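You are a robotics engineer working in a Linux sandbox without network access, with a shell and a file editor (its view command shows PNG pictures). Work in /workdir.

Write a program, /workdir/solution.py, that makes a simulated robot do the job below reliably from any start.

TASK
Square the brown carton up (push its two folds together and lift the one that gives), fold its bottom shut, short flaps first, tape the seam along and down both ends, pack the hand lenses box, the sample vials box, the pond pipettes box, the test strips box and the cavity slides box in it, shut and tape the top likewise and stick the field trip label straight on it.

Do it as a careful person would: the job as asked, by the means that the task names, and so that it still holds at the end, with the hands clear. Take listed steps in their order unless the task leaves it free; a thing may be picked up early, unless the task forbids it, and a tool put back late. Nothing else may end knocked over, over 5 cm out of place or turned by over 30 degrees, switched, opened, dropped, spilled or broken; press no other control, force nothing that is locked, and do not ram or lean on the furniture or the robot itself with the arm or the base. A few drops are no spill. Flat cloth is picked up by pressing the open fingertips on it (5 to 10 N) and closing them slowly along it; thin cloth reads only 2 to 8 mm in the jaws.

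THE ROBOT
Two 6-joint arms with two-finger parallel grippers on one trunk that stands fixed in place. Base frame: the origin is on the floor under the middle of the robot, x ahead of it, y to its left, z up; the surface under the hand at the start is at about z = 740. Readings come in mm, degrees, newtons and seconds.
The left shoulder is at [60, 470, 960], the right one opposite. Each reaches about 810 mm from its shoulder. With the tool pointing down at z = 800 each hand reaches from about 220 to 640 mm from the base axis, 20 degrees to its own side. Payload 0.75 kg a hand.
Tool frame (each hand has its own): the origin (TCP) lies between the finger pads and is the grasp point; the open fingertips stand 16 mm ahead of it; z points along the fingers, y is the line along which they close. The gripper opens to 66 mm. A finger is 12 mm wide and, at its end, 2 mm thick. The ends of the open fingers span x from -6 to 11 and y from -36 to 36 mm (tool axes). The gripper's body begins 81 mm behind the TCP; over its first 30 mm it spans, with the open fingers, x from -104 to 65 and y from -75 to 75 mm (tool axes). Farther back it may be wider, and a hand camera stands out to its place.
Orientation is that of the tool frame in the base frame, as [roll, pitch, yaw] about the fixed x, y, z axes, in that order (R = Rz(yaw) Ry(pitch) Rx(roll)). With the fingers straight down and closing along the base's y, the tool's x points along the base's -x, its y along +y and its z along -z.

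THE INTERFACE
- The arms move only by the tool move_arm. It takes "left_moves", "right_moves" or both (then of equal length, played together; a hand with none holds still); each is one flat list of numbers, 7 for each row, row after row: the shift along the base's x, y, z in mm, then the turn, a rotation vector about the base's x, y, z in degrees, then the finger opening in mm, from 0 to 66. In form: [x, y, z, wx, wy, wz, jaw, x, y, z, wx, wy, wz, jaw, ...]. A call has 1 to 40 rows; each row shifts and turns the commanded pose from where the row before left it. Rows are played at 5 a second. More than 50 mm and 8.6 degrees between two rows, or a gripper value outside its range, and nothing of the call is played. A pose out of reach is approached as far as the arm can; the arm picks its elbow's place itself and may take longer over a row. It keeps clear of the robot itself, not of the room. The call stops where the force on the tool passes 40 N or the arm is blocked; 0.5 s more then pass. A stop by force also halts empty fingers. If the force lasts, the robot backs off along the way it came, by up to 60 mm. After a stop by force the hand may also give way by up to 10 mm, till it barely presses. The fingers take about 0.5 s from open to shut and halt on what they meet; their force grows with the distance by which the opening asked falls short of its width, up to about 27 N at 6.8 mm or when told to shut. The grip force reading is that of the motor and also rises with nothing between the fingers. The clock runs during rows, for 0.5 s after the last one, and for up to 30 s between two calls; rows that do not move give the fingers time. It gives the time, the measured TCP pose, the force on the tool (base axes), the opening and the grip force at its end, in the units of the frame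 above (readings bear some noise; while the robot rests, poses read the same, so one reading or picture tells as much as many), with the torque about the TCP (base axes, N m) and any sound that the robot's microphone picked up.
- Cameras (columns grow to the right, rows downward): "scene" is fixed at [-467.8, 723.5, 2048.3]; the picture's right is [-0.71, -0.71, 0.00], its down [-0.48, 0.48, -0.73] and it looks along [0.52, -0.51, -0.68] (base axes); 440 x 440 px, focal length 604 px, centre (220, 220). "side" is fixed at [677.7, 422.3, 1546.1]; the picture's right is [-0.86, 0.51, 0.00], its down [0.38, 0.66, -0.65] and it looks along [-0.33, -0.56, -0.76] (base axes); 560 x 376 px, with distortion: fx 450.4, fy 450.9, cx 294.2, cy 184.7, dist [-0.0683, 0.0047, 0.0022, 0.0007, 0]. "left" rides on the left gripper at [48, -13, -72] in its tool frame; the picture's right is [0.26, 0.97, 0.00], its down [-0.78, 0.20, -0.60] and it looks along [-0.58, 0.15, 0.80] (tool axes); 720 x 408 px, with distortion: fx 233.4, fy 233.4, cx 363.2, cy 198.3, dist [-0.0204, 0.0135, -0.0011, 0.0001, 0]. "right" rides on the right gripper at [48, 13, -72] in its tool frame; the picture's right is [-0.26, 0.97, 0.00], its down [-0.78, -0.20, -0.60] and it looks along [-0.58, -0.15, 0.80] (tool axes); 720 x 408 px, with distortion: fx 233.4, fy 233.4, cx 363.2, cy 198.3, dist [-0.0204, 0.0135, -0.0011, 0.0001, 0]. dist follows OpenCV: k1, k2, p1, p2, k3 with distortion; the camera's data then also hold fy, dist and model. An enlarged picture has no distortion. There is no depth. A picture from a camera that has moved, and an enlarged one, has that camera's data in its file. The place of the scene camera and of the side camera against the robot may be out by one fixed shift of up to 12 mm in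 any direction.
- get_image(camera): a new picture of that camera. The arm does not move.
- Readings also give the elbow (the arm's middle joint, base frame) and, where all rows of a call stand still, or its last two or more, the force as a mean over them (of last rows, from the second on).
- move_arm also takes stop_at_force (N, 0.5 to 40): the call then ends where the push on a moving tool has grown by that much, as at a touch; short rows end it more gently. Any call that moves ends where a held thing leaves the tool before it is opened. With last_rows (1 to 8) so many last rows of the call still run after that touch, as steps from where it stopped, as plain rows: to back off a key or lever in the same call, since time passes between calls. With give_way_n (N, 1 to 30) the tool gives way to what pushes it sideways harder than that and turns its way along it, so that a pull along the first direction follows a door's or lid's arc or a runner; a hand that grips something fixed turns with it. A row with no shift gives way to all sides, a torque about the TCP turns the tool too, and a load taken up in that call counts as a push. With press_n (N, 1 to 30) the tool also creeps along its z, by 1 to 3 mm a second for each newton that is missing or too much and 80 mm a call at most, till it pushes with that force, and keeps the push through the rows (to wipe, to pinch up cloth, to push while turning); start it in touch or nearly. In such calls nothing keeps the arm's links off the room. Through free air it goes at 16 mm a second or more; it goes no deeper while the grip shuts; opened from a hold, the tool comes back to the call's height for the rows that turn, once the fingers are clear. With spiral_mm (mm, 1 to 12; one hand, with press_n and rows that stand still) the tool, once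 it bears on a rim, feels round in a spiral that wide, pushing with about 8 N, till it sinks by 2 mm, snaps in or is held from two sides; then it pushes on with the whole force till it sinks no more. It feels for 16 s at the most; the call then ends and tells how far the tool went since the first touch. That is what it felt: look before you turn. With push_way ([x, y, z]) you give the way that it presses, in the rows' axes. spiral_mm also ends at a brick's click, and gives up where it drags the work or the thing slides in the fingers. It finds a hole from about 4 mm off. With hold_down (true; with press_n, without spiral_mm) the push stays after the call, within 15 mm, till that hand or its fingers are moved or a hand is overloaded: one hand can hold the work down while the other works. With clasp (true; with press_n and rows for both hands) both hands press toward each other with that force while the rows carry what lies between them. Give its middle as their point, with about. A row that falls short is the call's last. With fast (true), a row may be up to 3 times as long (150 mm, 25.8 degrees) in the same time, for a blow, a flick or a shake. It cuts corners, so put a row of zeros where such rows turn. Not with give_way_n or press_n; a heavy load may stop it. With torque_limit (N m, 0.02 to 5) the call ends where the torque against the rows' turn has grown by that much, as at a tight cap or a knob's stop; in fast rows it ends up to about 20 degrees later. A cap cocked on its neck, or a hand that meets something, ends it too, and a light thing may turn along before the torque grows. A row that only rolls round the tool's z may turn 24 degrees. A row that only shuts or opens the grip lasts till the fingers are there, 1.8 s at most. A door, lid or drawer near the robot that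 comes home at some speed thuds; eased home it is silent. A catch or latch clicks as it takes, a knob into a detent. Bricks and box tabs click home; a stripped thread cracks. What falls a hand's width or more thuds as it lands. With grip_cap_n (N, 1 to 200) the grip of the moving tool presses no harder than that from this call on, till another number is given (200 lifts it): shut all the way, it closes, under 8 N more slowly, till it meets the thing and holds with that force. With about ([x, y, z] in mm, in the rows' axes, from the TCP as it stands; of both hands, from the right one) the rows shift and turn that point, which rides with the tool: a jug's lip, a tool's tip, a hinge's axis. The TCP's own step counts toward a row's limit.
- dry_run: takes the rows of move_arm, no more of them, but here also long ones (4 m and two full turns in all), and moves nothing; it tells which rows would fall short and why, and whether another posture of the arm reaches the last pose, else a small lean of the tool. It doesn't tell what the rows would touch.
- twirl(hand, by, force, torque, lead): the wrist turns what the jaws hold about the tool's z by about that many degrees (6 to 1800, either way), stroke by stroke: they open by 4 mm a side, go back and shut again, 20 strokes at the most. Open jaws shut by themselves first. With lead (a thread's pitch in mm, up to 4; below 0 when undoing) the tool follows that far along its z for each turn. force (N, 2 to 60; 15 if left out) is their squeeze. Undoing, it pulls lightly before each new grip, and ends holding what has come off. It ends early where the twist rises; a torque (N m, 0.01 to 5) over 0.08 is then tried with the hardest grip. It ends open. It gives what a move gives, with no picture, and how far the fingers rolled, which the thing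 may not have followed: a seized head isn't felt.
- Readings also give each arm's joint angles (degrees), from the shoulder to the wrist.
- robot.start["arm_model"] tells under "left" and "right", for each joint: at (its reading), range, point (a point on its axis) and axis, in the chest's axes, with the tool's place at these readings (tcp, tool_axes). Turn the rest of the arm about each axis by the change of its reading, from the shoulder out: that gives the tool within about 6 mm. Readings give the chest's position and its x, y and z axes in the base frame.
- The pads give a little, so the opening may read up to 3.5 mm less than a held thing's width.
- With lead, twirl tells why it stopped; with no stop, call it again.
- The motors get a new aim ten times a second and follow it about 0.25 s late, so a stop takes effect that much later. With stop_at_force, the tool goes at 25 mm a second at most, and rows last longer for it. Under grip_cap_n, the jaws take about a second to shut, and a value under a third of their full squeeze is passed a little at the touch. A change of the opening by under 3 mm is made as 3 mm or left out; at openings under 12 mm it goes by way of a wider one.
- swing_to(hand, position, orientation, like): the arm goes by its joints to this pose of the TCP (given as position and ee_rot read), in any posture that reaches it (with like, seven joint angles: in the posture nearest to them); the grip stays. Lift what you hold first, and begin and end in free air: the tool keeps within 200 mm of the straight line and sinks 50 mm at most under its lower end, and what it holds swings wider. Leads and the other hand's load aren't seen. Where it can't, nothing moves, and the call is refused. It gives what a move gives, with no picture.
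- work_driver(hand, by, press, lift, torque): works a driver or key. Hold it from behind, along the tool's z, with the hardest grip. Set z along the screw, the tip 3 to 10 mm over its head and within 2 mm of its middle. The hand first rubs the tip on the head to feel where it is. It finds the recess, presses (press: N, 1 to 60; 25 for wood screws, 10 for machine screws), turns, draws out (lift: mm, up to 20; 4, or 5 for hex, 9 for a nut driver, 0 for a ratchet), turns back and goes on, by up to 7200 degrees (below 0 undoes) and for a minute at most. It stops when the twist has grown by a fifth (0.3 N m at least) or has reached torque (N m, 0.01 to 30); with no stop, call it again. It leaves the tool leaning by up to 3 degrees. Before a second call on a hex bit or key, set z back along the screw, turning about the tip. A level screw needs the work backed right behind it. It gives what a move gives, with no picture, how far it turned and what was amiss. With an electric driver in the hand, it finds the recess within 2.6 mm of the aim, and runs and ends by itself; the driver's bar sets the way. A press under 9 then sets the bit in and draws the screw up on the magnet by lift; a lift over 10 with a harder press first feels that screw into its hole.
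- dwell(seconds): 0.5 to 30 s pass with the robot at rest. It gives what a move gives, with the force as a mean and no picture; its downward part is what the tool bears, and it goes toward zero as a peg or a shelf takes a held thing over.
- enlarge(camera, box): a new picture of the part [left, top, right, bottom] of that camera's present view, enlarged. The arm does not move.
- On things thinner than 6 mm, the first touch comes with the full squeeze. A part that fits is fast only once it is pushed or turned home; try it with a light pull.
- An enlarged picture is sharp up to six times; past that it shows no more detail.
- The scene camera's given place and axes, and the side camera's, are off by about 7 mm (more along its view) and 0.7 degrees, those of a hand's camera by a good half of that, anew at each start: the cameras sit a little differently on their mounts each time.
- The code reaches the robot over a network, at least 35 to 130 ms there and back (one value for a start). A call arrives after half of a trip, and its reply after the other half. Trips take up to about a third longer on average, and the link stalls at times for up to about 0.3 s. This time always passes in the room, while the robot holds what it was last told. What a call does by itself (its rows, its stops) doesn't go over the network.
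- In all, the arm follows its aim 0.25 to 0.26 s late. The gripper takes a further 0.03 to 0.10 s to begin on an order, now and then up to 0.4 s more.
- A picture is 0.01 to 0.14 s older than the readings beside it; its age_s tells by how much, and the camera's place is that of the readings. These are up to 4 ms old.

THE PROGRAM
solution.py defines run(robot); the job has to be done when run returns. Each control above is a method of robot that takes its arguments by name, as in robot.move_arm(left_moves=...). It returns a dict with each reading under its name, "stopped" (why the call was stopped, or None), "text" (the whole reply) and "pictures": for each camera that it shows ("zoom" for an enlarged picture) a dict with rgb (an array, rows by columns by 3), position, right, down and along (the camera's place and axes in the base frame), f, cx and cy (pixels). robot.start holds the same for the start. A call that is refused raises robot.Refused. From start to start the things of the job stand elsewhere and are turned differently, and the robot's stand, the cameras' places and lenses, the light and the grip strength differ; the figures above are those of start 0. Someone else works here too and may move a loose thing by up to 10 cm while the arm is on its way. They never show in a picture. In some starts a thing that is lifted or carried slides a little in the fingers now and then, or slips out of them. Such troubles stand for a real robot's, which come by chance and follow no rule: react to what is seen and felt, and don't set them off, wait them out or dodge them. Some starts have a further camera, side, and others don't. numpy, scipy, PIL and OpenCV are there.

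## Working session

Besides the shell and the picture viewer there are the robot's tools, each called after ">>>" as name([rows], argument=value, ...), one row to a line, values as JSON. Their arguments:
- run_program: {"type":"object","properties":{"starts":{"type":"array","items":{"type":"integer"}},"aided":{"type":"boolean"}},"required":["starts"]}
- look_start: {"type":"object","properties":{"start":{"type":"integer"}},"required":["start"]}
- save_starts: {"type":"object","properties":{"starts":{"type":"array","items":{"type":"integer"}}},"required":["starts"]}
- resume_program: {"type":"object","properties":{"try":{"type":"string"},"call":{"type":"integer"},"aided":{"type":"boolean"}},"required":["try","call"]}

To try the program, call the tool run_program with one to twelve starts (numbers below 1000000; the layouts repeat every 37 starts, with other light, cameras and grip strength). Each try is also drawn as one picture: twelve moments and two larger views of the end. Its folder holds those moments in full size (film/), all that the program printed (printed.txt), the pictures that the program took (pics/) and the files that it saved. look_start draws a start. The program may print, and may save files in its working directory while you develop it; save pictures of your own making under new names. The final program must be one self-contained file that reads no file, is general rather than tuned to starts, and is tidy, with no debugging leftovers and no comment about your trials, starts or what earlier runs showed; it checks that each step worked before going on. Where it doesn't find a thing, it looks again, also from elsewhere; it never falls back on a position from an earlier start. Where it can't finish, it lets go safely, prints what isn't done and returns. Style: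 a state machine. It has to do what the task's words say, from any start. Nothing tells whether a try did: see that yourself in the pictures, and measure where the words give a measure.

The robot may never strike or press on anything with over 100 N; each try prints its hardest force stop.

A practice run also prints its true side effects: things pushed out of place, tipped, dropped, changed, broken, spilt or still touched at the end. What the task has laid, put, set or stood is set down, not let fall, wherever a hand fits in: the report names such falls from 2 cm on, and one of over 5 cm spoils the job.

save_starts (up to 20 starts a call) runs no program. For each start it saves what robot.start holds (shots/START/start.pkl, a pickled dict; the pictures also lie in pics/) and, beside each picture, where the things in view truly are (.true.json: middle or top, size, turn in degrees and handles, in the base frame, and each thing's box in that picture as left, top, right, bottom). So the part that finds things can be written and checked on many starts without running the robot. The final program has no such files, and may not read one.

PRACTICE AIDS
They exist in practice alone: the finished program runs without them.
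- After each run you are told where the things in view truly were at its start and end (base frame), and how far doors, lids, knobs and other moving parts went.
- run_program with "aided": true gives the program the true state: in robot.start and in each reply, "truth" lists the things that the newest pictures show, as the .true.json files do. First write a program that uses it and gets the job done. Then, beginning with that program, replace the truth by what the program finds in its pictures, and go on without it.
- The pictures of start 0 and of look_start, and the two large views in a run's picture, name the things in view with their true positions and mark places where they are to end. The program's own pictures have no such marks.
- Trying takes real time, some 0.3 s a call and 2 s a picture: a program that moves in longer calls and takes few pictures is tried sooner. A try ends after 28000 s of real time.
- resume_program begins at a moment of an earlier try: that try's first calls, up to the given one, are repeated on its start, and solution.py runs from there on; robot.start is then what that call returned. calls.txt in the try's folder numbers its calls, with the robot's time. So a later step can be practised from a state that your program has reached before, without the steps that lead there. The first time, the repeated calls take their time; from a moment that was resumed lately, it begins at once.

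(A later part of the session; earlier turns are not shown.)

```bash
cd /workdir; sed -n 1,372p src/job.py
```

```text
STEPS = ("square the carton up", "fold the bottom shut", "tape the bottom", *(f"pack the {name} box" for name in BOXES),
         "fold the top shut", "tape the top", "stick the label on straight", "put the tape gun back")
MOST_TRIES = 6
FARTHEST_BOX = 610


class Job(Worker):
    """The states of the job; each returns the name of the next one."""

    def __init__(self, rig, eyes):
        super().__init__(rig, eyes)
        self.done, self.tries = set(), collections.Counter()
        self.stances, self.carried, self.packed = ["lying"], {}, {}
        self.hang, self.trim, self.firmer, self.aside = None, np.zeros(3), 0, 0
        self.gun_place, self.gun_shift, self.unchecked_tape = None, np.zeros(3), False
        self.label_plan, self.stuck = None, None

    def run(self, state="survey"):
        while state:
            mark(self, state)  # dev
            try:
                state = getattr(self, state)()
            except Trouble as trouble:
                print(f"{state}: {trouble}")
                failed(self, state, trouble)  # dev
                self.tries[state, len(self.done)] += 1
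                tired = self.tries[state, len(self.done)] >= MOST_TRIES
                state = None if state == "give_up" else "give_up" if tired else "take_stock"
        undone = [step for step in STEPS if step not in self.done]
        print("Not done: " + ", ".join(undone) if undone else "The job is done.")

    # After a step that has not worked

    def let_go(self):
        """Puts back what the hands hold and takes them away from the work."""
        for hand in HANDS[::-1]:
            if self.label_plan and self.label_plan[0] == hand:
                continue
            if hand in self.carried:
                self.return_box(hand)
            elif hand == "right" and self.hang is not None:
                self.return_gun()
            else:
                self.draw_back(hand)
            self.busy.discard(hand)
            if hand == "right":
                with contextlib.suppress(Trouble):
                    self.park(hand)
        self.rig.adrift.update(HANDS)
        self.park(*HANDS)

    def give_up(self):
        self.let_go()

    def take_stock(self):
        """Looks how things stand and picks the state to go on with."""
        self.let_go()
        if self.edge is None:
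            return "survey"
        guesses = [self.carton.but(stance=stance) for stance in self.stances]
        guesses += [guess.opened(angle) for guess in guesses if guess.stance == "lying" for angle in (2.0, 35.0, 82.0)]
        doubts = dict(flaps=0.0) if "tape the top" in self.done else dict(opening=25.0, flaps=25.0)
        self.find_carton(*guesses, size=560, **doubts)
        middle = self.carton.pose[:3, 3]
        for hand in sorted(set(HANDS) - self.busy):
            any(self.look_out(hand, T) for T in lookouts(hand, middle))
        self.eyes.glance(middle, 560)
        self.carton = self.eyes.carton(self.carton, **doubts) or self.carton
        if self.stances[:2] == ["upright", "bottom up"] and self.carton.stance == "upright":
            unturned = self.carton.but(stance="bottom up")
            self.carton = self.carton if "the seam" in self.eyes.bare_places(unturned) else unturned
        self.park(*HANDS)
        self.stances, flaps, end = [self.carton.stance], self.carton.upper, self.carton.end
        for name in list(self.boxes):
            self.find_box(name)
        if self.label_plan:
            return "lay_label"
        if self.gun_place is not None:
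            return "recover_gun"
        if self.carton.stance == "lying":
            return "clear_site"
        if self.misplaced():
            return "bring_back"
        if self.unchecked_tape:
            return "check_tape"
        if f"tape the {end}" in self.done:
            if end == "bottom":
                return "turn_upright"
            return "fetch_label" if self.stuck is None else "check_label"
        if end == "top" and self.boxes:
            return "splay_flaps"
        if f"fold the {end} shut" in self.done or min(flaps["near"], flaps["far"]) > 35:
            return "hold_flaps"
        if flaps["near"] > 25:
            return "fold_near_flap"
        return "brace_carton" if end == "bottom" else "fold_short_flaps"

    def misplaced(self):
        """Whether the carton stands too far from its site; after several failed steps, less will do."""
        carton, stage = self.carton, len(self.done)
        distance, turn = gap(carton.pose, carton.but(**self.site(carton.stance)).pose)
        slack = 1.0 if sum(count for (_, at), count in self.tries.items() if at == stage) < 3 else 0.45
        shutting = f"tape the {carton.end}" not in self.done and not (carton.end == "top" and self.boxes)
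        beyond = shutting and best_posture("left", [holding_down(carton.rim, 12, 0, -12 * Z)])[1] < 1
        return self.tries["bring_back", stage] < 3 and (distance > 35 * slack or turn > 12 * slack or beyond)

    def bring_back(self):
        self.tries["bring_back", len(self.done)] += 1
        self.make_room()
        grip, dip = ((20, 0, 13), 12) if self.carton.end == "top" else ((0, 0, 0), -12)
        self.carry_carton(self.carton.but(**self.site(self.carton.stance)), grip, (dip, dip), 0)
        return "take_stock"

    def find_fallen_gun(self, point):
        self.eyes.seen = []
        for _ in itertools.islice((T for T in lookouts("right", point) if self.look_out("right", T)), 2):
            self.eyes.glance(point, 640, keep=True)
        self.gun = self.find("gun", lambda: self.eyes.fallen_gun(self.carton.blocks()), point, 640, fresh=False)

    def topple_gun(self):
        """Takes a gun that stands on its edge by the handle, and tips it over onto its plate."""
        G, ways = self.gun, []
        along, foot = np.cross(G[:3, 2], Z), apply(G, (38, 9, -27)) * (1, 1, 0) + TABLE * Z
        for side, lean in itertools.product((1, -1), (0, 20, -20)):
            T = placed(rot(G[:3, 2], lean) @ frame(-Z, x=side * along), PINCH, apply(G, GUN_GRIP))
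            tipped = [placed(rot(along, angle), foot, foot) @ T for angle in (16, 32, 48)]
            ways.append([T @ pose(None, -back * Z) for back in (110, 40, 0)] + tipped + [tipped[-1] @ pose(None, -90 * Z)])
        way = max(ways, key=lambda way: min(best_posture("right", way)[1], 10))
        self.take_handle(way, FULL_GRIP_N, 34.0)
        self.rig.move(right=way[3:6], step=10, turn=4, hold=1)
        self.rig.grip("right", OPEN)
        self.rig.move(right=way[6], step=12)

    def hoist_gun(self):
        """Lifts a gun that lies flat, either way up, with a light grip till it hangs from the jaws."""
        up = np.sign(self.gun[2, 2])
        hang = vec(-90 * up, 0, 0, 0, 5 * up - 5)
        T = self.gun @ inverse(gun_in_hand(*hang))
        top = placed(T[:3, :3], PINCH, SHOULDER["right"] * (1, 1, 0) + 400 * heading(bearing("right", T[:3, 3])) + (TABLE + 290) * Z)
        self.take_handle([shifted(T, z * Z) for z in (110, 40, 2)] + [top], GUN_SWING_N)
        self.gun, self.hang = self.gun_place, hang * (0.25, 1, 1, 1, 1)
        self.rig.move(right=[shifted(T, 60 * Z), top], step=12, hold=3)
        self.rig.grip("right", SHUT, rows=6, grip_cap_n=FULL_GRIP_N)
        self.watch_gun(unsure=True)

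    def recover_gun(self):
        """Sees to it that the gun lies in its place again, also if it has slipped from the jaws."""
        for _ in range(4):
            self.eyes.glance(self.gun_place[:3, 3], 400)
            if self.gun_is_back(self.eyes.level_thing("gun", self.gun_place)):
                return "take_stock"
            self.find_fallen_gun((self.gun[:3, 3] + vec(430, -400, TABLE)) / 2)
            self.find_fallen_gun(self.gun[:3, 3])
            log("   fallen", self.gun[:3, 3], yaw_of(self.gun), self.gun[:3, 2], self.eyes.last.hits, self.eyes.last.share)  # dev
            if self.gun_is_back(self.gun):
                return "take_stock"
            if abs(self.gun[2, 2]) < 0.5:
                self.topple_gun()
            else:
                self.hoist_gun()
                self.return_gun()
        raise Trouble("the gun is not back in its place")

    # The flat carton

    def survey(self):
        rig, eyes = self.rig, self.eyes
        eyes.seen = []
        for postures in zip(*SURVEY.values()):
            rig.sweep({hand: [vec(*joints)] for hand, joints in zip(SURVEY, postures)}, hold=1)
            eyes.seen += [eyes.look(hand) for hand in HANDS]
        eyes.calibrate_hands()
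        self.park(*HANDS)
        middle, flat = vec(400, -150, TABLE), Carton("lying", 0, 0, -90, 2.0)
        self.carton = self.find("carton", lambda: eyes.carton(flat, anywhere=True), middle, 600, fresh=False)
        for name in BOXES:
            self.find_box(name, fresh=False)
        self.gun, self.label = self.find_level("gun", None, fresh=False), self.find_level("label", None, fresh=False)
        mat = self.find("mat", lambda: eyes.mat(self.carton), middle, 600, fresh=False)
        self.edge = mat[0, 3] - 178
        card = panel_blocks(self.carton)
        parts = [("card", card, []), ("mat", moved(MAT_TOP, mat), card), ("white", moved(LABEL_WHITE, self.label), []),
                 ("red", moved(GUN_HANDLE + GUN_HUB, self.gun), moved(GUN_ROLL, self.gun))]
        parts += [(name, *(moved(blocks, T) for blocks in box_looks(BOXES[name]))) for name, T in self.boxes.items()]
        boxes = np.mean([T[:3, 3] for T in self.boxes.values()], axis=0)
        eyes.calibrate_fixed(parts, [self.carton.pose[:3, 3], self.gun[:3, 3], boxes])
        return "clear_site"

    def site(self, stance):
        """Where both arms can work on the carton, between the table's edge and the label's feeder."""
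        x = max(322.0, self.edge + 90)
        feeder = apply(self.label, [(-62, -27, 0), (62, -27, 0)])[:, 0].min()
        if stance == "lying":
            return dict(stance=stance, yaw=-90.0, x=min(x + 25, feeder - 130), y=-195.0)
        if stance == "bottom up":
            return dict(stance=stance, yaw=-90.0, x=x, y=-157 - 0.2 * (x - 322))
        x = max(x, np.clip(feeder - 155, 310 if "tape the top" in self.done else 350, 370))
        return dict(stance=stance, yaw=-91.5, x=x, y=-155 - 0.25 * max(self.edge - 228, 0) if self.boxes else -146.0)

    def clear_site(self):
        """Moves what lies in the way, and the boxes that the standing carton would put out of reach."""
        self.make_room(150)
        for name in self.nearest_first():
            if self.remoteness(name) > FARTHEST_BOX:
                self.shift_box(name, self.free_places(name), near_will_do=True)
        self.park("left")
        return "stand_bottom_up" if self.carton.opening > 65 else "drag_carton"

    def drag_carton(self):
        """Walks the flat carton to where both hands can get at its folds, each time by the end that has farther to go."""
        rig, goal = self.rig, self.carton.but(opening=2.0, **self.site("lying"))
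        for _ in range(6):
            F, G = self.carton.foot, goal.foot
            distance, turn = gap(F, G)
            if distance < 18 and turn < 5 and self.carton.opening < 15:
                return "open_carton"
            ways = []
            for u in (75,) if self.carton.opening > 15 or turn < 4 else (195, -62):
                shift = apply(G, u * X) - apply(F, u * X)
                way = [on_flat_carton(F, u, 70 + self.carton.slant[2]), on_flat_carton(F, u, 12), on_flat_carton(F, u, 0, -6 * Z),
                       *(on_flat_carton(blend(F, G, t), u, 0, 2 * unit(shift) - 6 * Z) for t in np.linspace(0.25, 1, 4)),
                       on_flat_carton(G, u), on_flat_carton(G, u, 90)]
                ways.append((best_posture("right", way)[1] > 5, np.linalg.norm(shift) + 0.2 * np.sign(u) * shift @ F[:3, 0], way))
            way = max(ways, key=lambda way: way[:2])[2]
            log("   drag", [(w[0], round(w[1])) for w in ways])  # dev
            self.begin("right", way, OPEN)
            self.confirm_carton()
            rig.move(right=way[1], step=15)
            rig.move(right=way[2], step=2.5, hold=1)
            rig.move(right=way[3:7], step=10, turn=3, hold=1)
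            rig.move(right=way[7:])
            creased = self.carton.opening > 5
            self.find_carton(goal.opened(2.0 + 6 * creased), opening=15.0 * creased)
        raise Trouble("the flat carton does not follow the hand")

    def open_carton(self):
        """Pushes the two folds together, lifts the one that gives and bends it past square."""
        rig, F = self.rig, self.carton.foot
        left_end, right_end = -LONG / 2, LONG / 2 + SHORT
        ajar = (self.carton.opening - 2.5) * (self.carton.opening > 5)
        tips = {"left": FINGERTIP, "right": FINGERTIP - Y * OPEN / 2}

        def tip(hand):
            return apply(rig.arms[hand].pose, tips[hand])

        def span():
            return np.linalg.norm(tip("left") - tip("right"))

        self.begin("right", [chisel("right", F, right_end + 14, 45)] + [raised_fold(F, a) for a in (0, 45, 90, 135)], OPEN)
        self.begin("left", [chisel("left", F, left_end - 14, z) for z in (45, 0)], SHUT)
        self.confirm_carton()
        F = self.carton.foot
        rig.move(left=chisel("left", F, left_end - 14, 8), right=chisel("right", F, right_end + 14, 8), step=15)
        rig.move(left=chisel("left", F, left_end - 14, 0, -6 * Z), right=chisel("right", F, right_end + 14, 0, -6 * Z),
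                 step=4, hold=1)
        heights = ((1.5, 4.5), (1.0, 4.5), (1.5, 4.0), (1.0, 5.0))[self.tries["open_carton", 0] % 4]
        FL, FR = (shifted(F, Z * (tip(hand)[2] - MAT + height)) for hand, height in zip(HANDS, heights))
        rig.move(left=[chisel("left", FL, left_end - 12, 3), chisel("left", FL, left_end - 6, 0)],
                 right=[raised_fold(FR, ajar + 1, off=12), raised_fold(FR, ajar, off=6)], step=4, hold=1)
        rig.settle(*HANDS, within=0.6)
        rig.move(left=chisel("left", FL, left_end + 1, 0, X * 6), right=raised_fold(FR, ajar, 6, off=-1), step=3, hold=1)
        flat = span()
        rig.move(right=raised_fold(FR, ajar + 8, 8, off=-1), step=5)
        caught = span() > LONG + SHORT - 12
        log("   span", flat, span(), end="")  # dev
        if caught:
            rig.move(left=chisel("left", FL, left_end, 0, X * 20), right=raised_fold(FR, ajar + 12, 20), step=4, hold=1)
            rig.move(right=[raised_fold(FR, a, 20) for a in (20 + ajar / 2, 28)], step=8, hold=1)
        log("", flat - span(), FL[2, 3] - MAT, FR[2, 3] - MAT)  # dev
        if not (caught and 5 < flat - span() < 24):
            rig.move(left=chisel("left", FL, left_end - 10, 3), right=raised_fold(FR, 15, off=10), step=6)
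            raise Trouble("the fold did not give")
        rig.move(left=[chisel("left", FL, left_end, 0, X * 12)] * 4,
                 right=[raised_fold(FR, a, 14) for a in (40, 55, 70, 84)], step=12)
        rig.move(right=raised_fold(FR, 86, 18, 5), step=6)
        self.carton = self.carton.but(opening=85.0, x=F[0, 3], y=F[1, 3])
        rig.move(left=[chisel("left", FL, left_end - 20, 5), chisel("left", FL, left_end - 120, 130)])
        rig.move(right=[raised_fold(FR, a, push, 6) for a, push in ((95, 18), (105, 16), (120, 12), (134, 10))], step=12)
        rig.move(right=[raised_fold(FR, a, off=off) for a, off in ((125, 0), (110, 0), (95, 0), (85, 8), (75, 70))], step=16)
        self.find_carton(self.carton, self.carton.opened(35.0), self.carton.opened(5.0), opening=15.0)
        if self.carton.opening < 65:
            raise Trouble("the carton has sprung back")
        return "stand_bottom_up"

    def carry_carton(self, end, grip, dips, turn):
        """Clasps the carton by its end walls, turns it about its length and sets it down as `end`."""
        rig, B = self.rig, end.pose

        def stops():
            A, back = self.carton.pose, B @ pose(rot(X, -turn))
            way = [(A, dips[0]), (shifted(A, 12 * Z), dips[0])]
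            for t in np.linspace(0, 1, 2 + abs(turn) // 22):
                C = blend(A, back, t) @ pose(rot(X, turn * t))
                lowest = apply(C @ inverse(A), self.carton.corners())[:, 2].min()
                way.append((shifted(C, Z * (MAT + (48 if turn else 14) - lowest)), dips[0] + (dips[1] - dips[0]) * t))
            return way + [(shifted(B, 14 * Z), dips[1])]

        def both(*way, **how):
            return {hand: [clasp(hand, C, grip, dip, **how) for C, dip in way] for hand in HANDS}

        for hand in HANDS:
            near = clasp(hand, shifted(self.carton.pose, 45 * Z), grip, dips[0], off=50)
            self.begin(hand, [near] + both(*stops())[hand], OPEN - 10 - abs(grip[1]) * 0.4)
        self.confirm_carton()
        way = stops()
        rig.move(**both((shifted(way[0][0], 20 * Z), dips[0]), off=20))
        rig.move(**both(way[0], off=12), hold=1)
        rig.move(**both(way[0], force=12), step=4, hold=1)
        self.stances = list(dict.fromkeys([end.stance, self.carton.stance] + ["lying"] * bool(turn)))
        rig.move(**both(*way[1:], force=12), step=16)
        rig.move(**both((shifted(B, Z), dips[1]), force=12), step=4, hold=1)
        rig.move(**both((shifted(B, Z), dips[1]), off=10), step=5)
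        rig.move(**both((shifted(B, 20 * Z), dips[1]), off=20))
        rig.move(**both((shifted(B, 45 * Z), dips[1]), off=55))
        self.find_carton(end)
        self.stances = [end.stance]

    def stand_bottom_up(self):
        self.carry_carton(self.carton.but(opening=90.0, **self.site("bottom up")), (0, 40, 0), (0, -12), -90)
        self.done.add("square the carton up")
        return "take_stock" if "fold the bottom shut" in self.done else "brace_carton"

    def brace_carton(self):
        """Creases one short flap inward, where it keeps the walls square."""
        rig, B, start = self.rig, self.carton.rim, self.carton.upper["left"]
        if start > 15:
            return "fold_short_flaps"
        self.begin("right", [on_flap_top(B, start, 120)] + [on_flap_top(B, a) for a in (start, 55)], OPEN)
        B = self.confirm_carton()
        rig.move(right=on_flap_top(B, start), step=16, hold=1)
        if rig.grip("right", SHUT, grip_cap_n=FULL_GRIP_N) < 1:
            raise Trouble("the short flap is not in the jaws")
        goal = self.carton.but(**self.site("bottom up"))
        G = goal.rim @ pose(None, -X * LONG / 2) @ pose(rot(Z, -6)) @ pose(None, X * LONG / 2)
        rig.move(right=[on_flap_top(blend(B, G, a / 55), a) for a in (10, 20, 30, 40, 48, 55, 55)], step=12, hold=1)
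        rig.move(right=[on_flap_top(G, a) for a in (45, 35, 26)], step=12, hold=1)
        rig.grip("right", 24)
        rig.move(right=on_flap_top(G, 26, 120))
        self.find_carton(goal.folded(left=26))
        return "fold_short_flaps"

    def turn_upright(self):
        self.park(*HANDS)
        self.make_room()
        self.carry_carton(self.carton.but(**self.site("upright")), (14, 0, 13), (-12, 12), 180)
        return "splay_flaps"

    def splay_flaps(self):
        """Bends the top flaps outward, two at a time, so that the hand fits between them."""
        rig = self.rig
        for sides, farthest in ((("left", "right"), (56, 70)), (("near", "far"), (80, 92))):
            if max(self.carton.upper[side] for side in sides) < -18:
                continue

            def both(angles, lift=0.0, force=0.0):
                return {hand: [in_flap(self.carton.rim, side, min(a, most), force * (a > 0), lift) for a in angles]
                        for hand, side, most in zip(HANDS, sides, farthest)}

            arc = np.linspace(-28, max(farthest), 11)
            for hand in HANDS:
                self.begin(hand, both([-28], 60)[hand] + both(arc)[hand], SHUT)
            self.confirm_carton()
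            rig.move(**both(arc, force=3), step=12, hold=2)
            rig.move(**both([60, 45, 30]), step=15)
            rig.move(**both([20], 70))
            self.find_carton(self.carton.folded(**{side: -0.6 * (most - 12) for side, most in zip(sides, farthest)}), flaps=15.0)
        if max(self.carton.upper.values()) > -12:
            raise Trouble("a top flap still stands in the way")
        return "pack_boxes"
```

```bash
cd /workdir; sed -n 608,1041p src/job.py
```

```text
    # Shutting the upper end

    def fold_short_flaps(self):
        """Folds both short flaps in, and leaves the right fingers standing between their edges to hold them."""
        if self.misplaced():
            return "bring_back"
        rig, flaps = self.rig, self.carton.upper
        left, right = flaps["left"], flaps["right"]
        w, shares = np.interp(flaps["far"], [-45, 0], [33, 19]), np.linspace(0, 1, 10)

        def arcs(B):
            return ([on_left_flap(B, a, force=np.interp(a - left, [0, 20], [0, 5])) for a in left + shares * (93 - left)],
                    [on_right_flap(B, a, w, force=np.interp(a - right, [0, 20], [0, 4.5])) for a in right + shares * (93 - right)])

        B = self.carton.rim
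        lefts, rights = arcs(B)
        self.begin("left", [on_left_flap(B, left, 45)] + lefts, 30.0)
        self.begin("right", [shifted(on_right_flap(B, right, w, 14), 50 * Z)] + rights + [wedge(B, OPEN / 2, -36, w=w)], OPEN)
        B = self.confirm_carton()
        lefts, rights = arcs(B)
        rig.move(left=on_left_flap(B, left, 6), right=on_right_flap(B, right, w, 6), step=15, hold=1)
        rig.settle(*HANDS)
        rig.move(left=lefts, right=rights, step=9, hold=1)
        B = self.measure_carton(self.carton.folded(left=100, right=100))
        rig.move(right=[wedge(B, u, z, -5 * Z, w) for u, z in ((42, -16), (31, -24), (31, -35))], step=5, hold=1)
        depth = apply(inverse(B) @ rig.right.pose, FINGERTIP)[2]
        log("   tip", apply(inverse(B) @ rig.right.pose, FINGERTIP))  # dev
        if depth > -22:
            raise Trouble("the short flaps do not go down")
        B = self.measure_carton()
        rig.move(right=wedge(B, OPEN / 2, -31, -4 * Z, w), step=4, hold=1)
        self.exits["right"] = [(54, [wedge(B, OPEN / 2, z, w=w) for z in (-20, 100)])]
        rig.move(left=[on_left_flap(B, 85, 10), shifted(on_left_flap(B, 60, 50), 40 * Z)], step=15)
        self.measure_carton()
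        self.busy.add("right")
        return "fold_near_flap"

    def pinch_long_flap(self, hand, angle):
        B = self.carton.rim
        self.begin(hand, [on_long_flap(hand, B, angle, 150, 65)] + [on_long_flap(hand, B, a) for a in (angle, 30, 78)], 44.0)
        self.rig.move(**{hand: [on_long_flap(hand, B, angle, 125), on_long_flap(hand, B, angle)]}, step=20, hold=1)
        self.rig.settle(hand, tries=1, within=1.5)
        width = self.rig.grip(hand, SHUT, grip_cap_n=FULL_GRIP_N)
        log("   pinch", hand, width)  # dev
        if width < 1:
            raise Trouble("the long flap is not in the jaws")
        self.exits[hand] = [(SHUT, [on_long_flap(hand, B, a) for a in (68, 58, 48)]),
                            (24, [on_long_flap(hand, B, 48, 130), shifted(on_long_flap(hand, B, 48, 150), 40 * Z)])]

    def fold_near_flap(self):
        """Folds the near long flap over the short ones: by its edge where the hand has room, else by a push."""
        rig, B, near = self.rig, self.carton.rim, self.carton.upper["near"]
        w, wedged = np.interp(self.carton.upper["far"], [-45, 0], [36, 24]), "right" in self.busy
        if clearance(apply(on_long_flap("left", B, near), hand_skin(44)), FIXTURES) > 1:
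            self.pinch_long_flap("left", near)
            arc = [on_long_flap("left", B, a) for a in np.linspace(near, 78, 8)[1:]]
        else:
            arc = [on_near_flap(B, a, force=np.interp(a - near, [0, 20], [0, 4.5])) for a in np.linspace(near, 90, 11)]
            self.begin("left", [shifted(on_near_flap(B, near, 22), 60 * Z)] + arc, SHUT)
            rig.move(left=on_near_flap(B, near, 14), step=20)
        if wedged:
            rig.move(right=wedge(B, OPEN / 2, -29, -4 * Z, w, 12), step=4, turn=2)
        rig.move(left=arc, step=8, hold=1)
        self.carton = self.carton.folded(near=78, left=88, right=88)
        peek(self)  # dev
        if wedged:
            rig.move(right=wedge(B, OPEN / 2, -20, w=w), jaw={"right": 54}, step=3)
            self.exits["right"] = [(54, wedge(B, OPEN / 2, 100, w=w))]
            self.leave("right")
        self.busy.clear()
        self.measure_carton(flaps=25.0)
        if self.carton.upper["near"] < 50:
            raise Trouble("the near flap does not lie over the short ones")
        return "fold_far_flap"

    def fold_far_flap(self):
        rig, B, far = self.rig, self.carton.rim, self.carton.upper["far"]
        self.pinch_long_flap("right", far)
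        rig.move(right=[on_long_flap("right", B, a) for a in np.linspace(far, 78, 11)[1:]], step=10, hold=1)
        if "left" in self.exits:
            self.leave("left")
        else:
            rig.move(left=shifted(rig.left.pose, 70 * Z), step=15)
        self.carton = self.carton.folded(near=45, far=45)
        self.begin("left", [holding_down(B, 12, z) for z in (65, 0)], SHUT)
        rig.move(left=holding_down(B, 12, 12, -4 * Z), step=10)
        del self.exits["right"]
        rig.grip("right", 10)
        rig.move(right=on_long_flap("right", B, 78, 150), step=10)
        rig.move(left=holding_down(B, 12, 0, -12 * Z), right=shifted(on_long_flap("right", B, 78, 170), 90 * Z), step=20, hold=1)
        return "check_flaps"

    def hold_flaps(self):
        """Presses both long flaps down where they have sprung up."""
        B = self.carton.rim
        self.begin("left", [holding_down(B, 24, z) for z in (60, 25)], SHUT)
        B = self.confirm_carton(flaps=0.0)
        self.rig.move(left=[holding_down(B, 24, 25), holding_down(B, 12, 10), holding_down(B, 12, 0, -12 * Z)], step=10, hold=1)
        return "check_flaps"

    def check_flaps(self):
        self.busy.add("left")
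        B = self.measure_carton(self.carton.with_flaps((90, 90, 90, 90)), flaps=25.0)
        proud = self.rig.left.pose[2, 3] - holding_down(B, 12)[2, 3]
        log("   proud", proud)  # dev
        if proud > 8 or self.carton.upper["far"] < 65:
            self.done.discard(f"fold the {self.carton.end} shut")
            raise Trouble("the flaps do not lie flat")
        self.carton = self.carton.with_flaps((90, 90, 90, 90))
        self.done.add(f"fold the {self.carton.end} shut")
        return "fetch_gun"

    # The tape

    @property
    def hold(self):
        """The gun's pose in the right tool frame, but for its play between the pads."""
        return gun_in_hand(*(self.hang * (1, 0, 1, 1, 1)))

    def watch_gun(self, unsure=False):
        if abs(self.rig.right.width - 22) > 4:
            raise Trouble("the gun has left the jaws")
        hang = self.eyes.gun_in_hand(self.hang, unsure)
        if hang is not None:
            self.hang, self.load["right"] = hang, apply(gun_in_hand(*hang), GUN_SKIN)
        elif unsure:
            raise Trouble("the gun does not show in the jaws")

    def take_handle(self, poses, force, width=22.0):
        """Grips the handle of the lying gun, in a posture that serves for these poses; the first three lead there."""
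        rig = self.rig
        self.begin("right", poses, width + 23)
        rig.move(right=poses[1:3], step=20, hold=1)
        rig.settle("right", tries=1, within=2.0)
        if abs(rig.grip("right", SHUT, rows=6, grip_cap_n=force) - width) > 3:
            raise Trouble("the gun's handle is not in the jaws")

    def aim_at_gun(self, way):
        """Looks at the gun from the start of a way, which gives the hand's poses from the gun's; gives those poses."""
        self.begin("right", way(self.gun), 45.0)
        self.gun = self.find_level("gun", self.gun)
        return way(self.gun)

    def slide_gun(self, shift):
        """Slides the lying gun by its handle, and keeps count of how far it is from its place."""
        poses = self.aim_at_gun(lambda G: [lifting_gun(shifted(G, share * shift), 0, lift=z)
                                           for share, z in ((0, 110), (0, 40), (0, 2), (1, 2), (1, 110))])
        self.take_handle(poses, FULL_GRIP_N)
        before, self.gun, self.gun_shift = self.gun, shifted(self.gun, shift), self.gun_shift + shift
        self.rig.move(right=poses[3], step=6, hold=1)
        self.rig.grip("right", 45)
        self.rig.move(right=poses[4])
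        self.gun = self.find_level("gun", self.gun)
        self.gun_shift += (self.gun - before)[:3, 3] - shift

    def lift_gun(self, rearward):
        """Lifts the gun about its nose with a light grip, so that it swings in the jaws till it hangs well for taping."""
        def way(G):
            G, back = G @ pose(None, -rearward * X), max(G[0, 3] - 370, 60)
            return [*(lifting_gun(G, 0, lift=z) for z in (110, 40, 2)), *(lifting_gun(G, a, a / 3) for a in range(10, 61, 10)),
                    lifting_gun(G, 60, 20, 32), *(lifting_gun(G, 60, lean, 110, back) for lean in (24, 32, 40, 48))]

        rig, poses = self.rig, self.aim_at_gun(way)
        self.take_handle(poses, GUN_SWING_N)
        self.gun_place, self.hang = self.gun, vec(14, 0, 0, 0, 0)
        rig.move(right=poses[3:9], step=20, turn=3)
        rig.move(right=poses[9], step=5)
        rig.move(right=poses[10], step=12, turn=2)
        for T in poses[11:]:
            rig.move(right=T, turn=1.5, hold=3)
            self.watch_gun(unsure=True)
            if self.hang[0] > 17:
                break
        rig.grip("right", SHUT, rows=6, grip_cap_n=FULL_GRIP_N)
        self.watch_gun()

    def fetch_gun(self):
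        for rearward in (4, 8, 6):
            self.lift_gun(rearward)
            if 12 < self.hang[0] < 33:
                return "tape_left_wall"
            self.return_gun()
        raise Trouble("the gun does not hang well in the jaws")

    def gun_at(self, u, z, rake, push=0.0, way=0.0):
        """The gun with its roller at (u, z), and its push: toward the right, turned down by `way` degrees."""
        B = self.carton.rim
        return shifted(gun_on_seam(B, u, z, rake), self.aside * B[:3, 1]), B[:3, :3] @ rot(Y, way) @ X * (push + self.firmer * (push > 0))

    def roll(self, *stops, step=8, braced=False):
        """Takes the roller through such stops, and trims the commands that follow by what it misses of the last."""
        rig, B = self.rig, self.carton.rim
        guns = [self.gun_at(*stop) for stop in stops]
        against = [bracing(B, force=np.linalg.norm(force)) for _, force in guns] if braced else None
        rig.move(left=against, right=[carrying_gun(shifted(G, self.trim), self.hold, force) for G, force in guns],
                 step=step, turn=4, hold=1)
        (G, force), roller = guns[-1], apply(self.hold, GUN_ROLLER)
        miss = apply(holding_gun(G, self.hold, force), roller) - apply(rig.right.pose, roller)
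        log("   miss", B[:3, :3].T @ miss, B[:3, :3].T @ self.trim, self.firmer, end=" ")  # dev
        trace_gun(self, stops[-1], B)  # dev
        miss -= force * (miss @ force) / max(force @ force, 1e-6)
        if np.linalg.norm(miss) > 22:
            raise Trouble("something holds the tape gun up")
        self.trim = np.clip(self.trim + 0.7 * miss, -14, 14)

    def lay_tape(self, *stops, **how):
        """Rolls to each stop, and presses harder at the last one till the tape is heard to take."""
        self.rig.sounds.clear()
        DEV["heard"] = 0  # dev
        for stop in stops:
            self.roll(stop, **how)
        while "rip" not in self.rig.sounds and self.firmer < 3:
            self.firmer += 1
            self.roll(stops[-1], **how)
        return "rip" in self.rig.sounds

    def hover(self, *stops, **how):
        """Takes the roller through free air, and trims its place at the last stop."""
        self.firmer = min(self.tries["check_tape", len(self.done)], 2)
        self.roll(*stops, **how)
        self.roll(stops[-1])

    def tape_left_wall(self):
        """Sets the roller on the left wall, rolls it up and sets it on the seam."""
        rig, end, top = self.rig, ROLLER_END, ROLLER_TOP
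        self.trim = 25 * self.carton.rim[:3, 1]
        over = [self.gun_at(*stop) for stop in ((190, 55, 62), (0, 70, 55), (-90, 60, 55))]
        rig.move(right=[carrying_gun(shifted(G, self.trim), self.hold, force) for G, force in over], step=24, turn=4)
        self.trim = np.zeros(3)
        self.roll((-end - 25, 25, 64), (-end - 22, -20, 78), step=24)
        self.watch_gun(unsure=True)
        B = self.confirm_carton(flaps=0.0)
        self.hover((-end - 10, -46, 83), step=10)
        if self.carton.end == "bottom":
            rig.move(left=holding_down(B, 12, 0, vec(-2, 0, -19)))
        self.lay_tape((-end, -46, 83, 6), step=3)
        self.roll((-end, -46, 83, 6))
        self.lay_tape((-end, -26, 81, 6), (-end, -6, 78, 6), step=4)
        self.roll((-end - 3, 0, 78), (-end - 2, top + 6, 77), (-106, top + 9, 76), step=6)
        for self.aside in dict.fromkeys((self.aside, 7, -7, 0)):
            self.hover((-91, top + 8, 75), step=6)
            if self.lay_tape((-90, top, 75, 9, 90), step=4):
                break
        else:
            raise Trouble("the tape does not take on the seam")
        self.watch_gun()
        u, w, z = apply(inverse(self.measure_carton(flaps=0.0)) @ rig.right.pose @ gun_in_hand(*self.hang), GUN_ROLLER)
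        log("   roller", u, w, z)  # dev
        if u < -106 or abs(w) > 16 or z > top + 10:
            raise Trouble("the roller does not stand on the seam")
        return "tape_seam"

    def tape_seam(self):
        """Rolls the tape along the seam, while the left hand holds the carton beside it."""
        rig, B = self.rig, self.carton.rim
        rig.move(left=[holding_down(B, 12, 0, -3 * Z), holding_down(B, 12, 20), beside_seam(B, 25), beside_seam(B, 0, 11)],
                 step=12, hold=1)
        for u, rake, push in ((-65, 67, 10), (-40, 58, 10), (-10, 48, 9.5), (20, 39, 9), (48, 29, 9), (74, 18, 8)):
            self.lay_tape((u, ROLLER_TOP, rake, push, 90))
        rig.move(left=[beside_seam(B, 0, 3), beside_seam(B, 45)])
        return "tape_right_wall"

    def tape_right_wall(self):
        """Rolls the tape to the seam's end and down the right wall, and cuts it there; the left hand backs the carton."""
        rig, end, top = self.rig, ROLLER_END, ROLLER_TOP
        self.begin("left", [bracing(self.carton.rim, off, z) for off, z in ((25, 60), (0, 0))], SHUT)
        self.watch_gun()
        B = self.confirm_carton(flaps=0.0)
        rig.move(left=[bracing(B, 20), bracing(B, 3)], step=15)
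        self.lay_tape((97, top, 13, 8, 90), step=5)
        self.hover((100, top + 3, 12), (end + 2, top + 2, 12), (end + 9, top - 4, 12), step=6)
        self.roll((end + 8, -15, 13), step=6)
        self.lay_tape((end, -29, 16, 7, 180), step=3, braced=True)
        self.lay_tape((end, -51, 24, 7, 180), step=4, braced=True)
        for stop in ((end, -52, 40, 6, 180), (end, -54, 54, 4.5, 180), (end + 2, -54, 62, 4, 180)):
            self.roll(stop, braced=True)
        rig.move(left=bracing(B, 8), right=carrying_gun(gun_on_seam(B, end + 12, -52, 60), self.hold, 0 * Z), step=5)
        rig.move(left=[bracing(B, 20), bracing(B, 30, 60)], step=15, turn=4,
                 right=[carrying_gun(gun_on_seam(B, *stop), self.hold, 0 * Z) for stop in ((end + 30, -50, 60), (end + 60, 20, 70))])
        self.busy.clear()
        self.unchecked_tape = True
        return "put_gun_back"

    def return_gun(self):
        """Takes the gun away from the carton and lays it where it was, if it is still in the jaws."""
        rig, G = self.rig, self.gun
        lean = max(self.hang[0] + 20, 20)
        first = 90 + self.hang[0] - lean

        def lowering(angle, lift=0.0):
            T = lifting_gun(G, angle, lean * angle / first, lift)
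            return shifted(T, -G[:3, :3] @ rot(Y, angle) @ vec(self.hang[3], 0, self.hang[4]))

        if clearance(apply(rig.right.goal @ self.hold, GUN_SKIN), self.things("gun")) < 25:
            with contextlib.suppress(Trouble):
                rig.move(right=shifted(rig.right.goal, 70 * Z), step=12)
        if abs(rig.right.width - 22) < 4:
            self.begin("right", [lowering(first, 70), lowering(first), lowering(0)], without=["gun"])
            rig.move(right=lowering(first, 14), step=16)
            rig.move(right=[lowering(a, 4) for a in np.linspace(first, 0, 8)], step=14, hold=1)
            rig.settle("right", tries=1, within=3.0)
            rig.grip("right", 45)
            rig.move(right=lowering(0, 110))
        self.hang = None
        self.load.pop("right", None)

    def gun_is_back(self, G):
        if G is not None and np.all(np.less(gap(G, self.gun_place), (30, 15))):
            self.gun, self.gun_place = G, None
        return self.gun_place is None

    def put_gun_back(self):
        self.return_gun()
        self.eyes.glance(self.gun[:3, 3], 400)
        return "check_tape" if self.gun_is_back(self.eyes.level_thing("gun", self.gun)) else "take_stock"

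    def check_tape(self):
        """Looks at both end walls and at the seam between them."""
        self.park("left")
        self.eyes.seen = []
        for hand in HANDS:
            self.begin(hand, [facing_end_wall(hand, self.carton.rim)], OPEN)
            self.eyes.glance(self.carton.rim[:3, 3], 360, keep=True)
        self.carton = self.eyes.carton(self.carton, flaps=0.0, doubt=5.0) or self.carton
        bare, self.unchecked_tape = self.eyes.bare_places(self.carton), False
        if bare:
            raise Trouble("there is no tape on " + ", ".join(bare))
        self.done.add(f"tape the {self.carton.end}")
        return "turn_upright" if self.carton.end == "bottom" else "fetch_label"

    # The label

    def plan_label(self):
        """A hand, a grip and a side of the seam that serve at the feeder and on the carton."""
        B, fingers = self.carton.rim, hand_skin(LABEL_JAW)
        at_feeder, at_carton = self.things("label"), self.things()
        for grip in label_grips():
            taking = [round_label(self.label, grip, 45), round_label(self.label, grip), holding_label(self.label, grip, 85, 45)]
            if min(clearance(apply(T, fingers), at_feeder) for T in taking) < 3:
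                continue
            for hand, w in itertools.product(HANDS[::-1], (34, -34)):
                L = label_place(B, hand, w)
                laying = [holding_label(L, grip, 100), holding_label(L, grip), holding_label(L, grip, 40, 50)]
                pressing = [on_label(OTHER[hand], L, y, z) for y, z in ((90, 60), (-6, 0))]
                if (min(best_posture(*way)[1] for way in ((hand, taking), (hand, laying), (OTHER[hand], pressing))) > 3
                        and clearance(apply(laying[1], HAND_SKIN), at_carton) > 5):
                    return hand, grip, w
        raise Trouble("no hand can take the label")

    def fetch_label(self):
        """Pinches the end of the label that stands out from the feeder, and peels the label off."""
        rig = self.rig
        self.park(*HANDS)
        self.label = before = self.find_level("label", self.label)
        hand, grip, w = self.plan_label()
        log("   label plan", hand, w, grip[0], grip[1][:3, 2] * 10)  # dev
        self.begin(hand, [round_label(before, grip, back) for back in (45, 0)], LABEL_JAW)
        self.busy.add(hand)
        self.label = L = self.find_level("label", before)
        if gap(before, L)[0] > 14:
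            raise Trouble("the label is not where it was")
        rig.move(**{hand: [round_label(L, grip, back) for back in (20, 0)]}, step=8, hold=1)
        rig.settle(hand)
        rig.move(**{hand: holding_label(L, grip, 2)}, jaw={hand: 14}, step=4, hold=1)
        rig.grip(hand, SHUT, grip_cap_n=FULL_GRIP_N)
        peek_label(self, hand)  # dev
        rig.move(**{hand: [holding_label(L, grip, *at) for at in ((15, 2), (45, 20), (85, 45))]}, step=8)
        self.eyes.glance(L[:3, 3], 300)
        if self.eyes.label_at(L) is not None:
            raise Trouble("the label is still on the feeder")
        self.label_plan, self.load[hand] = (hand, grip, w), apply(inverse(grip[1]), skin(-LABEL_HALF - 12 * Z, LABEL_HALF))
        return "lay_label"

    def lay_label(self):
        """Lays the label on the carton, far end first."""
        rig, (hand, grip, w) = self.rig, self.label_plan
        L, other = label_place(self.carton.rim, hand, w), OTHER[hand]
        self.busy.add(hand)
        self.begin(hand, [holding_label(L, grip, height) for height in (100, 0)])
        self.begin(other, [on_label(other, L, y, z) for y, z in ((90, 60), (-6, 0))], SHUT)
        L = label_place(self.confirm_carton(flaps=0.0), hand, w)
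        pinch = self.find("label", lambda: self.eyes.label_in_hand(hand, grip[1]), rig.arms[hand].pose[:3, 3], 260)
        grip = grip[0], pinch
        self.begin(other, [on_label(other, L, y, z) for y, z in ((90, 60), (-6, 0))], SHUT)
        rig.move(**{hand: holding_label(L, grip, 75)}, step=10, hold=1)
        rig.settle(hand)
        rig.move(**{hand: [holding_label(L, grip, height) for height in (60, 45, 30, 15, 3)]}, step=4, hold=1)
        self.label_plan = hand, grip, w
        peek_label(self, hand)  # dev
        return "press_label"

    def dab(self, hand, L, places):
        for y in places:
            self.rig.move(**{hand: [self.rig.arms[hand].goal if y == places[0] else on_label(hand, L, y + 8, 10),
                                    on_label(hand, L, y, 10)]}, step=12)
            self.rig.move(**{hand: on_label(hand, L, y, force=8)}, step=5, hold=2)

    def press_label(self):
        """The other hand presses the label on and holds it while the fingers come free; they then press their end on."""
        rig, (hand, grip, w) = self.rig, self.label_plan
        L, other = label_place(self.carton.rim, hand, w), OTHER[hand]
        self.label_plan, self.stuck = None, inverse(self.carton.rim) @ L
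        del self.load[hand]
        self.dab(other, L, (42, 26, 10, -5))
        rig.grip(hand, 12)
        rig.move(**{hand: [holding_label(L, grip, 1, back) for back in (8, 36)]}, step=3, hold=1)
        rig.move(**{hand: holding_label(L, grip, 40, 50)}, step=8)
        peek_label(self, hand)  # dev
        rig.move(**{other: [on_label(other, L, -5, 10), on_label(other, L, 60, 60)]}, step=12)
        self.busy.clear()
        self.park(other)
        self.begin(hand, [on_label(hand, L, -10, z) for z in (50, 0)], SHUT)
        self.dab(hand, L, (-10, -26, -42))
        rig.move(**{hand: [on_label(hand, L, -42, z) for z in (10, 60)]}, step=12)
        return "check_label"

    def check_label(self):
        self.park(*HANDS)
        B = self.measure_carton(flaps=0.0)
        L = self.find("label", lambda: self.eyes.label_at(B @ self.stuck), B[:3, 3], 300)
        log("   label on carton", apply(inverse(B), L[:3, 3]), wrap(yaw_of(L) - yaw_of(B), 90))  # dev
        if abs(wrap(yaw_of(L) - yaw_of(B), 90)) < 5:
            self.done.add("stick the label on straight")
        return "tidy_up"

    def tidy_up(self):
        """Slides the gun back to its place, if it had to make way."""
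        if np.linalg.norm(self.gun_shift) > 20:
            self.slide_gun(-self.gun_shift)
            self.park("right")
        if np.linalg.norm(self.gun_shift) > 25:
            raise Trouble("the gun is not back in its place")
        self.done.add("put the tape gun back")
```

```bash
cd /workdir; cat src/sight.py
```

```text
# Hue and its leeway (degrees), and the least saturation in plain light and in glare, in the plane of
# log(red / green) and log(green / blue).
PAINTS = {"card": (58, 34, 0.21, 0.21), "tape": (66, 16, 0.72, 0.72), "red": (3, 24, 0.3, 0.22), "mat": (-132, 40, 0.13, 0.13),
          "hand lenses": (150, 30, 0.27, 0.25), "sample vials": (85, 13, 0.27, 0.2), "pond pipettes": (50, 22, 0.33, 0.17),
          "test strips": (-62, 32, 0.25, 0.14), "cavity slides": (-126, 28, 0.3, 0.17)}
YELLOWER_IN_GLARE = {"pond pipettes": 26}
TABLE_TINT = vec(-0.06, 0.08)
EDGES = np.array([s for s in itertools.product((-1, 0, 1), repeat=3) if s.count(0) == 1], float)


def ramp(values, low, high):
    return np.clip((values - low) / (high - low), 0, 1).astype(np.float32)


def tint_of(rgb):
    return -np.diff(np.log(rgb + np.float32(8)), axis=-1)


def colour_cast(views):
    """A camera's cast, from how it shows the bare table."""
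    spots = np.array([(x, y, TABLE) for x in range(290, 700, 15) for y in range(-660, 420, 15)])
    seen = np.vstack([sample(view.rgb, pixels[view.sees(pixels)]) for view in views for pixels in [view.project(spots)]])
    tints = tint_of(seen[(seen.min(1) > 105) & (seen.max(1) < 245)]) - TABLE_TINT
    tints = tints[np.linalg.norm(tints, axis=1) < 0.25]
    return np.median(tints, axis=0) if len(tints) > 50 else np.zeros(2)


def paint(view, name):
    """How much each pixel has the colour of this name, from 0 to 1."""
    if name not in view.paints:
        smooth = cv2.GaussianBlur(view.rgb.astype(np.float32), (0, 0), 0.7)
        a, b = np.moveaxis(tint_of(smooth) - view.cast, -1, 0)
        strength, light = np.hypot(a, b), smooth.max(-1)
        if name == "robot":
            found = ramp(strength, 0.22, 0.14) * ramp(light, 125, 95) * (1 - paint(view, "mat") * ramp(light, 50, 70))
        elif name in ("white", "paper"):
            found = ramp(smooth.min(-1), 115, 175)
        elif name == "stripe":
            found = ramp(smooth.min(-1), 90, 130) * ramp(b - a, 0.1, 0.04) * ramp(strength, 0.2, 0.12)
        elif name == "dark":
            found = ramp(light, 150, 110) * ramp(strength, 0.4, 0.3)
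        elif name == "dim":
            found = ramp(np.log(smooth[..., :2].mean(-1) + 1), np.log(245), np.log(70))
        else:
            hue, leeway, plain, glaring = PAINTS[name]
            least = plain + (glaring - plain) * ramp(light, 205, 240)
            off = wrap(np.degrees(np.arctan2(b, a)) - hue)
            off = np.abs(off - np.clip(off, 0, YELLOWER_IN_GLARE.get(name, 0) * ramp(smooth[..., 0], 238, 250)))
            found = ramp(off, leeway * 1.25, leeway * 0.75) * ramp(strength, least * 0.7, least * 1.4)
        view.paints[name] = found
    return view.paints[name]


def moved(blocks, T):
    return [(into @ inverse(T), half) for into, half in blocks]


def first_hit(eye, points, blocks):
    """How far along each ray from the eye through a point it meets a block: 1 at the point, infinite if never."""
    if not len(blocks):
        return np.full(len(points), np.inf)
    into, half = map(np.array, zip(*blocks))
    start = (into[:, :3, :3] @ eye + into[:, :3, 3])[..., None]
    way = into[:, :3, :3] @ (points - eye).T + 1e-9
    a, b = (-half[..., None] - start) / way, (half[..., None] - start) / way
    enter, leave = np.minimum(a, b).max(1), np.maximum(a, b).min(1)
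    return np.where((enter < leave) & (enter > 0), enter, np.inf).min(0)


def outline(view, own, hiding, spacing):
    """Points on the outline that blocks have in a view: their block, their place in it and in the room, and the way out."""
    into, half = map(np.array, zip(*own))
    eye = into[:, :3, :3] @ view.eye + into[:, :3, 3]
    part, edge = np.nonzero((EDGES * eye[:, None] > half[:, None]).sum(2) == 1)
    along = 1 - np.abs(EDGES[edge])
    counts = np.round(2 * (half[part] * along).sum(1) / spacing).astype(int)
    shares = np.concatenate([(np.arange(n) + 0.5) / max(n, 1) * 2 - 1 for n in counts] + [[]])
    part, edge, along = (np.repeat(a, counts, axis=0) for a in (part, edge, along))
    local = (EDGES[edge] + along * shares[:, None]) * half[part]
    out = np.cross(along, local - eye[part])
    out *= (np.sign((out * local).sum(1)) / np.linalg.norm(out, axis=1))[:, None]
    points = np.einsum("nji,nj->ni", into[part, :3, :3], local - into[part, :3, 3])
    out = np.einsum("nji,nj->ni", into[part, :3, :3], out)
    keep = view.sees(view.project(points), 4) & (first_hit(view.eye, points - out, hiding) > 0.995)
    for beyond in (1.0, 5.0):
        keep &= np.isinf(first_hit(view.eye, points + beyond * out, own))
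    return part[keep], local[keep], points[keep], out[keep]


def find_edges(view, name, points, out, reach):
    """How far out from each point the paint ends, whether it does, and whether the robot is in the way."""
    grain = np.median(np.linalg.norm(points - view.eye, axis=1)) / view.f
    step = max(reach / 24, 0.5 * grain, 0.25)
    wide = int(np.ceil(max(3.5, 2.5 * grain) / step))
    steps = (np.arange(-wide - int(reach / step), wide + int(reach / step)) + 0.5) * step
    pixels = view.project(points[:, None] + steps[:, None] * out[:, None])

    def means(values):
        sums = np.pad(np.cumsum(values, axis=1), ((0, 0), (1, 0)))
        runs = (sums[:, wide:] - sums[:, :-wide]) / wide
        return runs[:, :-wide], runs[:, wide:]

    inside, outside = means(sample(paint(view, name), pixels))
    blind = ~view.sees(pixels) | (name not in ("white", "dim") and sample(paint(view, "robot"), pixels) > 0.5)
    covered = np.maximum(*means(blind)) > 0.45
    offsets = steps[wide - 1:len(steps) - wide] + step / 2
    drop = (inside - outside) * ~covered
    rows, best = np.arange(len(points)), (drop * (1 - 0.4 * (offsets / reach) ** 2)).argmax(1)
    found = (drop[rows, best] > 0.2 + 0.25 * inside[rows, best]) & (best > 0) & (best < len(offsets) - 1)
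    return offsets[best], found, ~found & covered[:, len(offsets) // 2], grain


class Fit:
    """The numbers with which a shape's outlines best meet those in the pictures.

    shape(numbers) lists the parts, each as the name of a paint, its blocks and the blocks that may hide them.
    """

    def __init__(self, views, shape, guess, spread, reach=20.0, spacing=7.0):
        self.views, self.shape, self.spacing = views, shape, spacing
        self.guess, self.spread = np.array(guess, float), np.array(spread, float)
        self.numbers = self.guess.copy()
        while reach > 4:
            self.improve(reach)
            reach *= 0.62
        self.improve(4.0)
        self.improve(3.5)

    def improve(self, reach):
        size, parts = len(self.numbers), self.shape(self.numbers)
        nudged = [self.shape(self.numbers + d) for d in np.eye(size) * 0.05]
        rows, misses, noise, looked = [np.zeros((0, size + 2 * len(self.views)))], [[]], [[]], 0
        for k, (name, own, hiding) in enumerate(parts):
            frames = np.linalg.inv([[into for into, _ in other[k][1]] for other in nudged])
            for j, view in enumerate(self.views):
                part, local, points, out = outline(view, own, hiding, self.spacing)
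                if len(points) < 3:
                    continue
                offsets, found, covered, grain = find_edges(view, name, points, out, reach)
                after = np.einsum("knij,nj->kni", frames[..., :3, :3][:, part], local) + frames[..., :3, 3][:, part]
                row = np.zeros((len(points), rows[0].shape[1]))
                row[:, :size] = ((after - points) * out).sum(2).T / 0.05
                row[:, size + 2 * j:size + 2 * j + 2] = out @ view.place[:3, :2] * view.doubt
                rows.append(row[found])
                misses.append(offsets[found])
                noise.append(np.full(found.sum(), np.hypot(1.5, 1.5 * grain)))
                looked += np.sum(~covered)
        J, misses, noise = np.vstack(rows), np.concatenate(misses), np.concatenate(noise)
        prior = np.concatenate([self.spread, np.ones(2 * len(self.views))]) ** -2.0
        pull = np.pad(self.guess - self.numbers, (0, 2 * len(self.views))) * prior
        change = np.zeros(len(prior))
        for scale in np.geomspace(reach, max(reach / 6, 1.0), 5):
            weights = 1 / (1 + ((misses - J @ change) / scale) ** 2) ** 2 / noise ** 2
            normal = J.T @ (J * weights[:, None]) + np.diag(prior)
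            change = np.linalg.solve(normal, J.T @ (misses * weights) + pull)
        self.numbers = self.numbers + change[:size]
        self.doubts = np.sqrt(np.diag(np.linalg.inv(normal)))[:size]
        self.hits = int(np.sum(np.abs(misses - J @ change) < 2.2))
        self.share, self.score = self.hits / max(looked, 1), 3 * self.hits - 2 * looked


def cover(views, name, points, hiding=()):
    """How much of this paint the views show at each point, and how many of them see the point."""
    total, weight = np.zeros(len(points)), np.zeros(len(points))
    for view in views:
        pixels = view.project(points)
        seen = view.sees(pixels) & (first_hit(view.eye, points, hiding) > 0.999)
        sight = seen * ramp(view.f / np.linalg.norm(points - view.eye, axis=1), 0.15, 0.6)
        if name != "dark":
            sight = sight * (1 - sample(paint(view, "robot"), pixels))
        total, weight = total + sight * sample(paint(view, name), pixels), weight + sight
    return total / np.maximum(weight, 1e-6), weight


def search(views, parts, yaws, low, high, cell=5.0, taken=()):
    """The level place between two corners where flat patches of paint best show; with it, how well they do.

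    Each part is a paint, a height, the blocks that have the paint, and how much it counts.
    """
    xs, ys = (np.arange(a, b, cell) for a, b in zip(low, high))
    floor = np.stack(np.meshgrid(xs, ys, indexing="ij"), -1).reshape(-1, 2)
    radius = max(np.linalg.norm(into[:2, 3]) + np.linalg.norm(half[:2]) for part in parts for into, half in part[2]) + 15
    near = np.arange(-int(radius / cell), int(radius / cell) + 1) * cell
    patch = np.stack(np.meshgrid(near, near, [0.0], indexing="ij"), -1).reshape(-1, 3)
    scores = np.zeros((len(yaws), len(xs), len(ys)))
    for name, height, blocks, counts in parts:
        points = np.column_stack([floor, np.full(len(floor), height)])
        share, weight = cover(views, name, points)
        shown = share * weight / (weight + 0.3)
        for z in (height, TABLE + 5) if taken else ():
            shown *= distances(points + (z - height) * Z, taken).min(0) > 3
        for score, yaw in zip(scores, yaws):
            away = distances(patch @ rot(Z, yaw), blocks).min(0).reshape(len(near), -1)
            inside, ring = away <= 0, (away > 3) & (away < 15)
            kernel = inside / inside.sum() - 0.5 * ring / ring.sum()
            score += counts * cv2.filter2D(shown.reshape(len(xs), -1), -1, kernel, borderType=cv2.BORDER_CONSTANT)
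    k, i, j = np.unravel_index(scores.argmax(), scores.shape)
    return vec(xs[i], ys[j], yaws[k]), scores.max()
```

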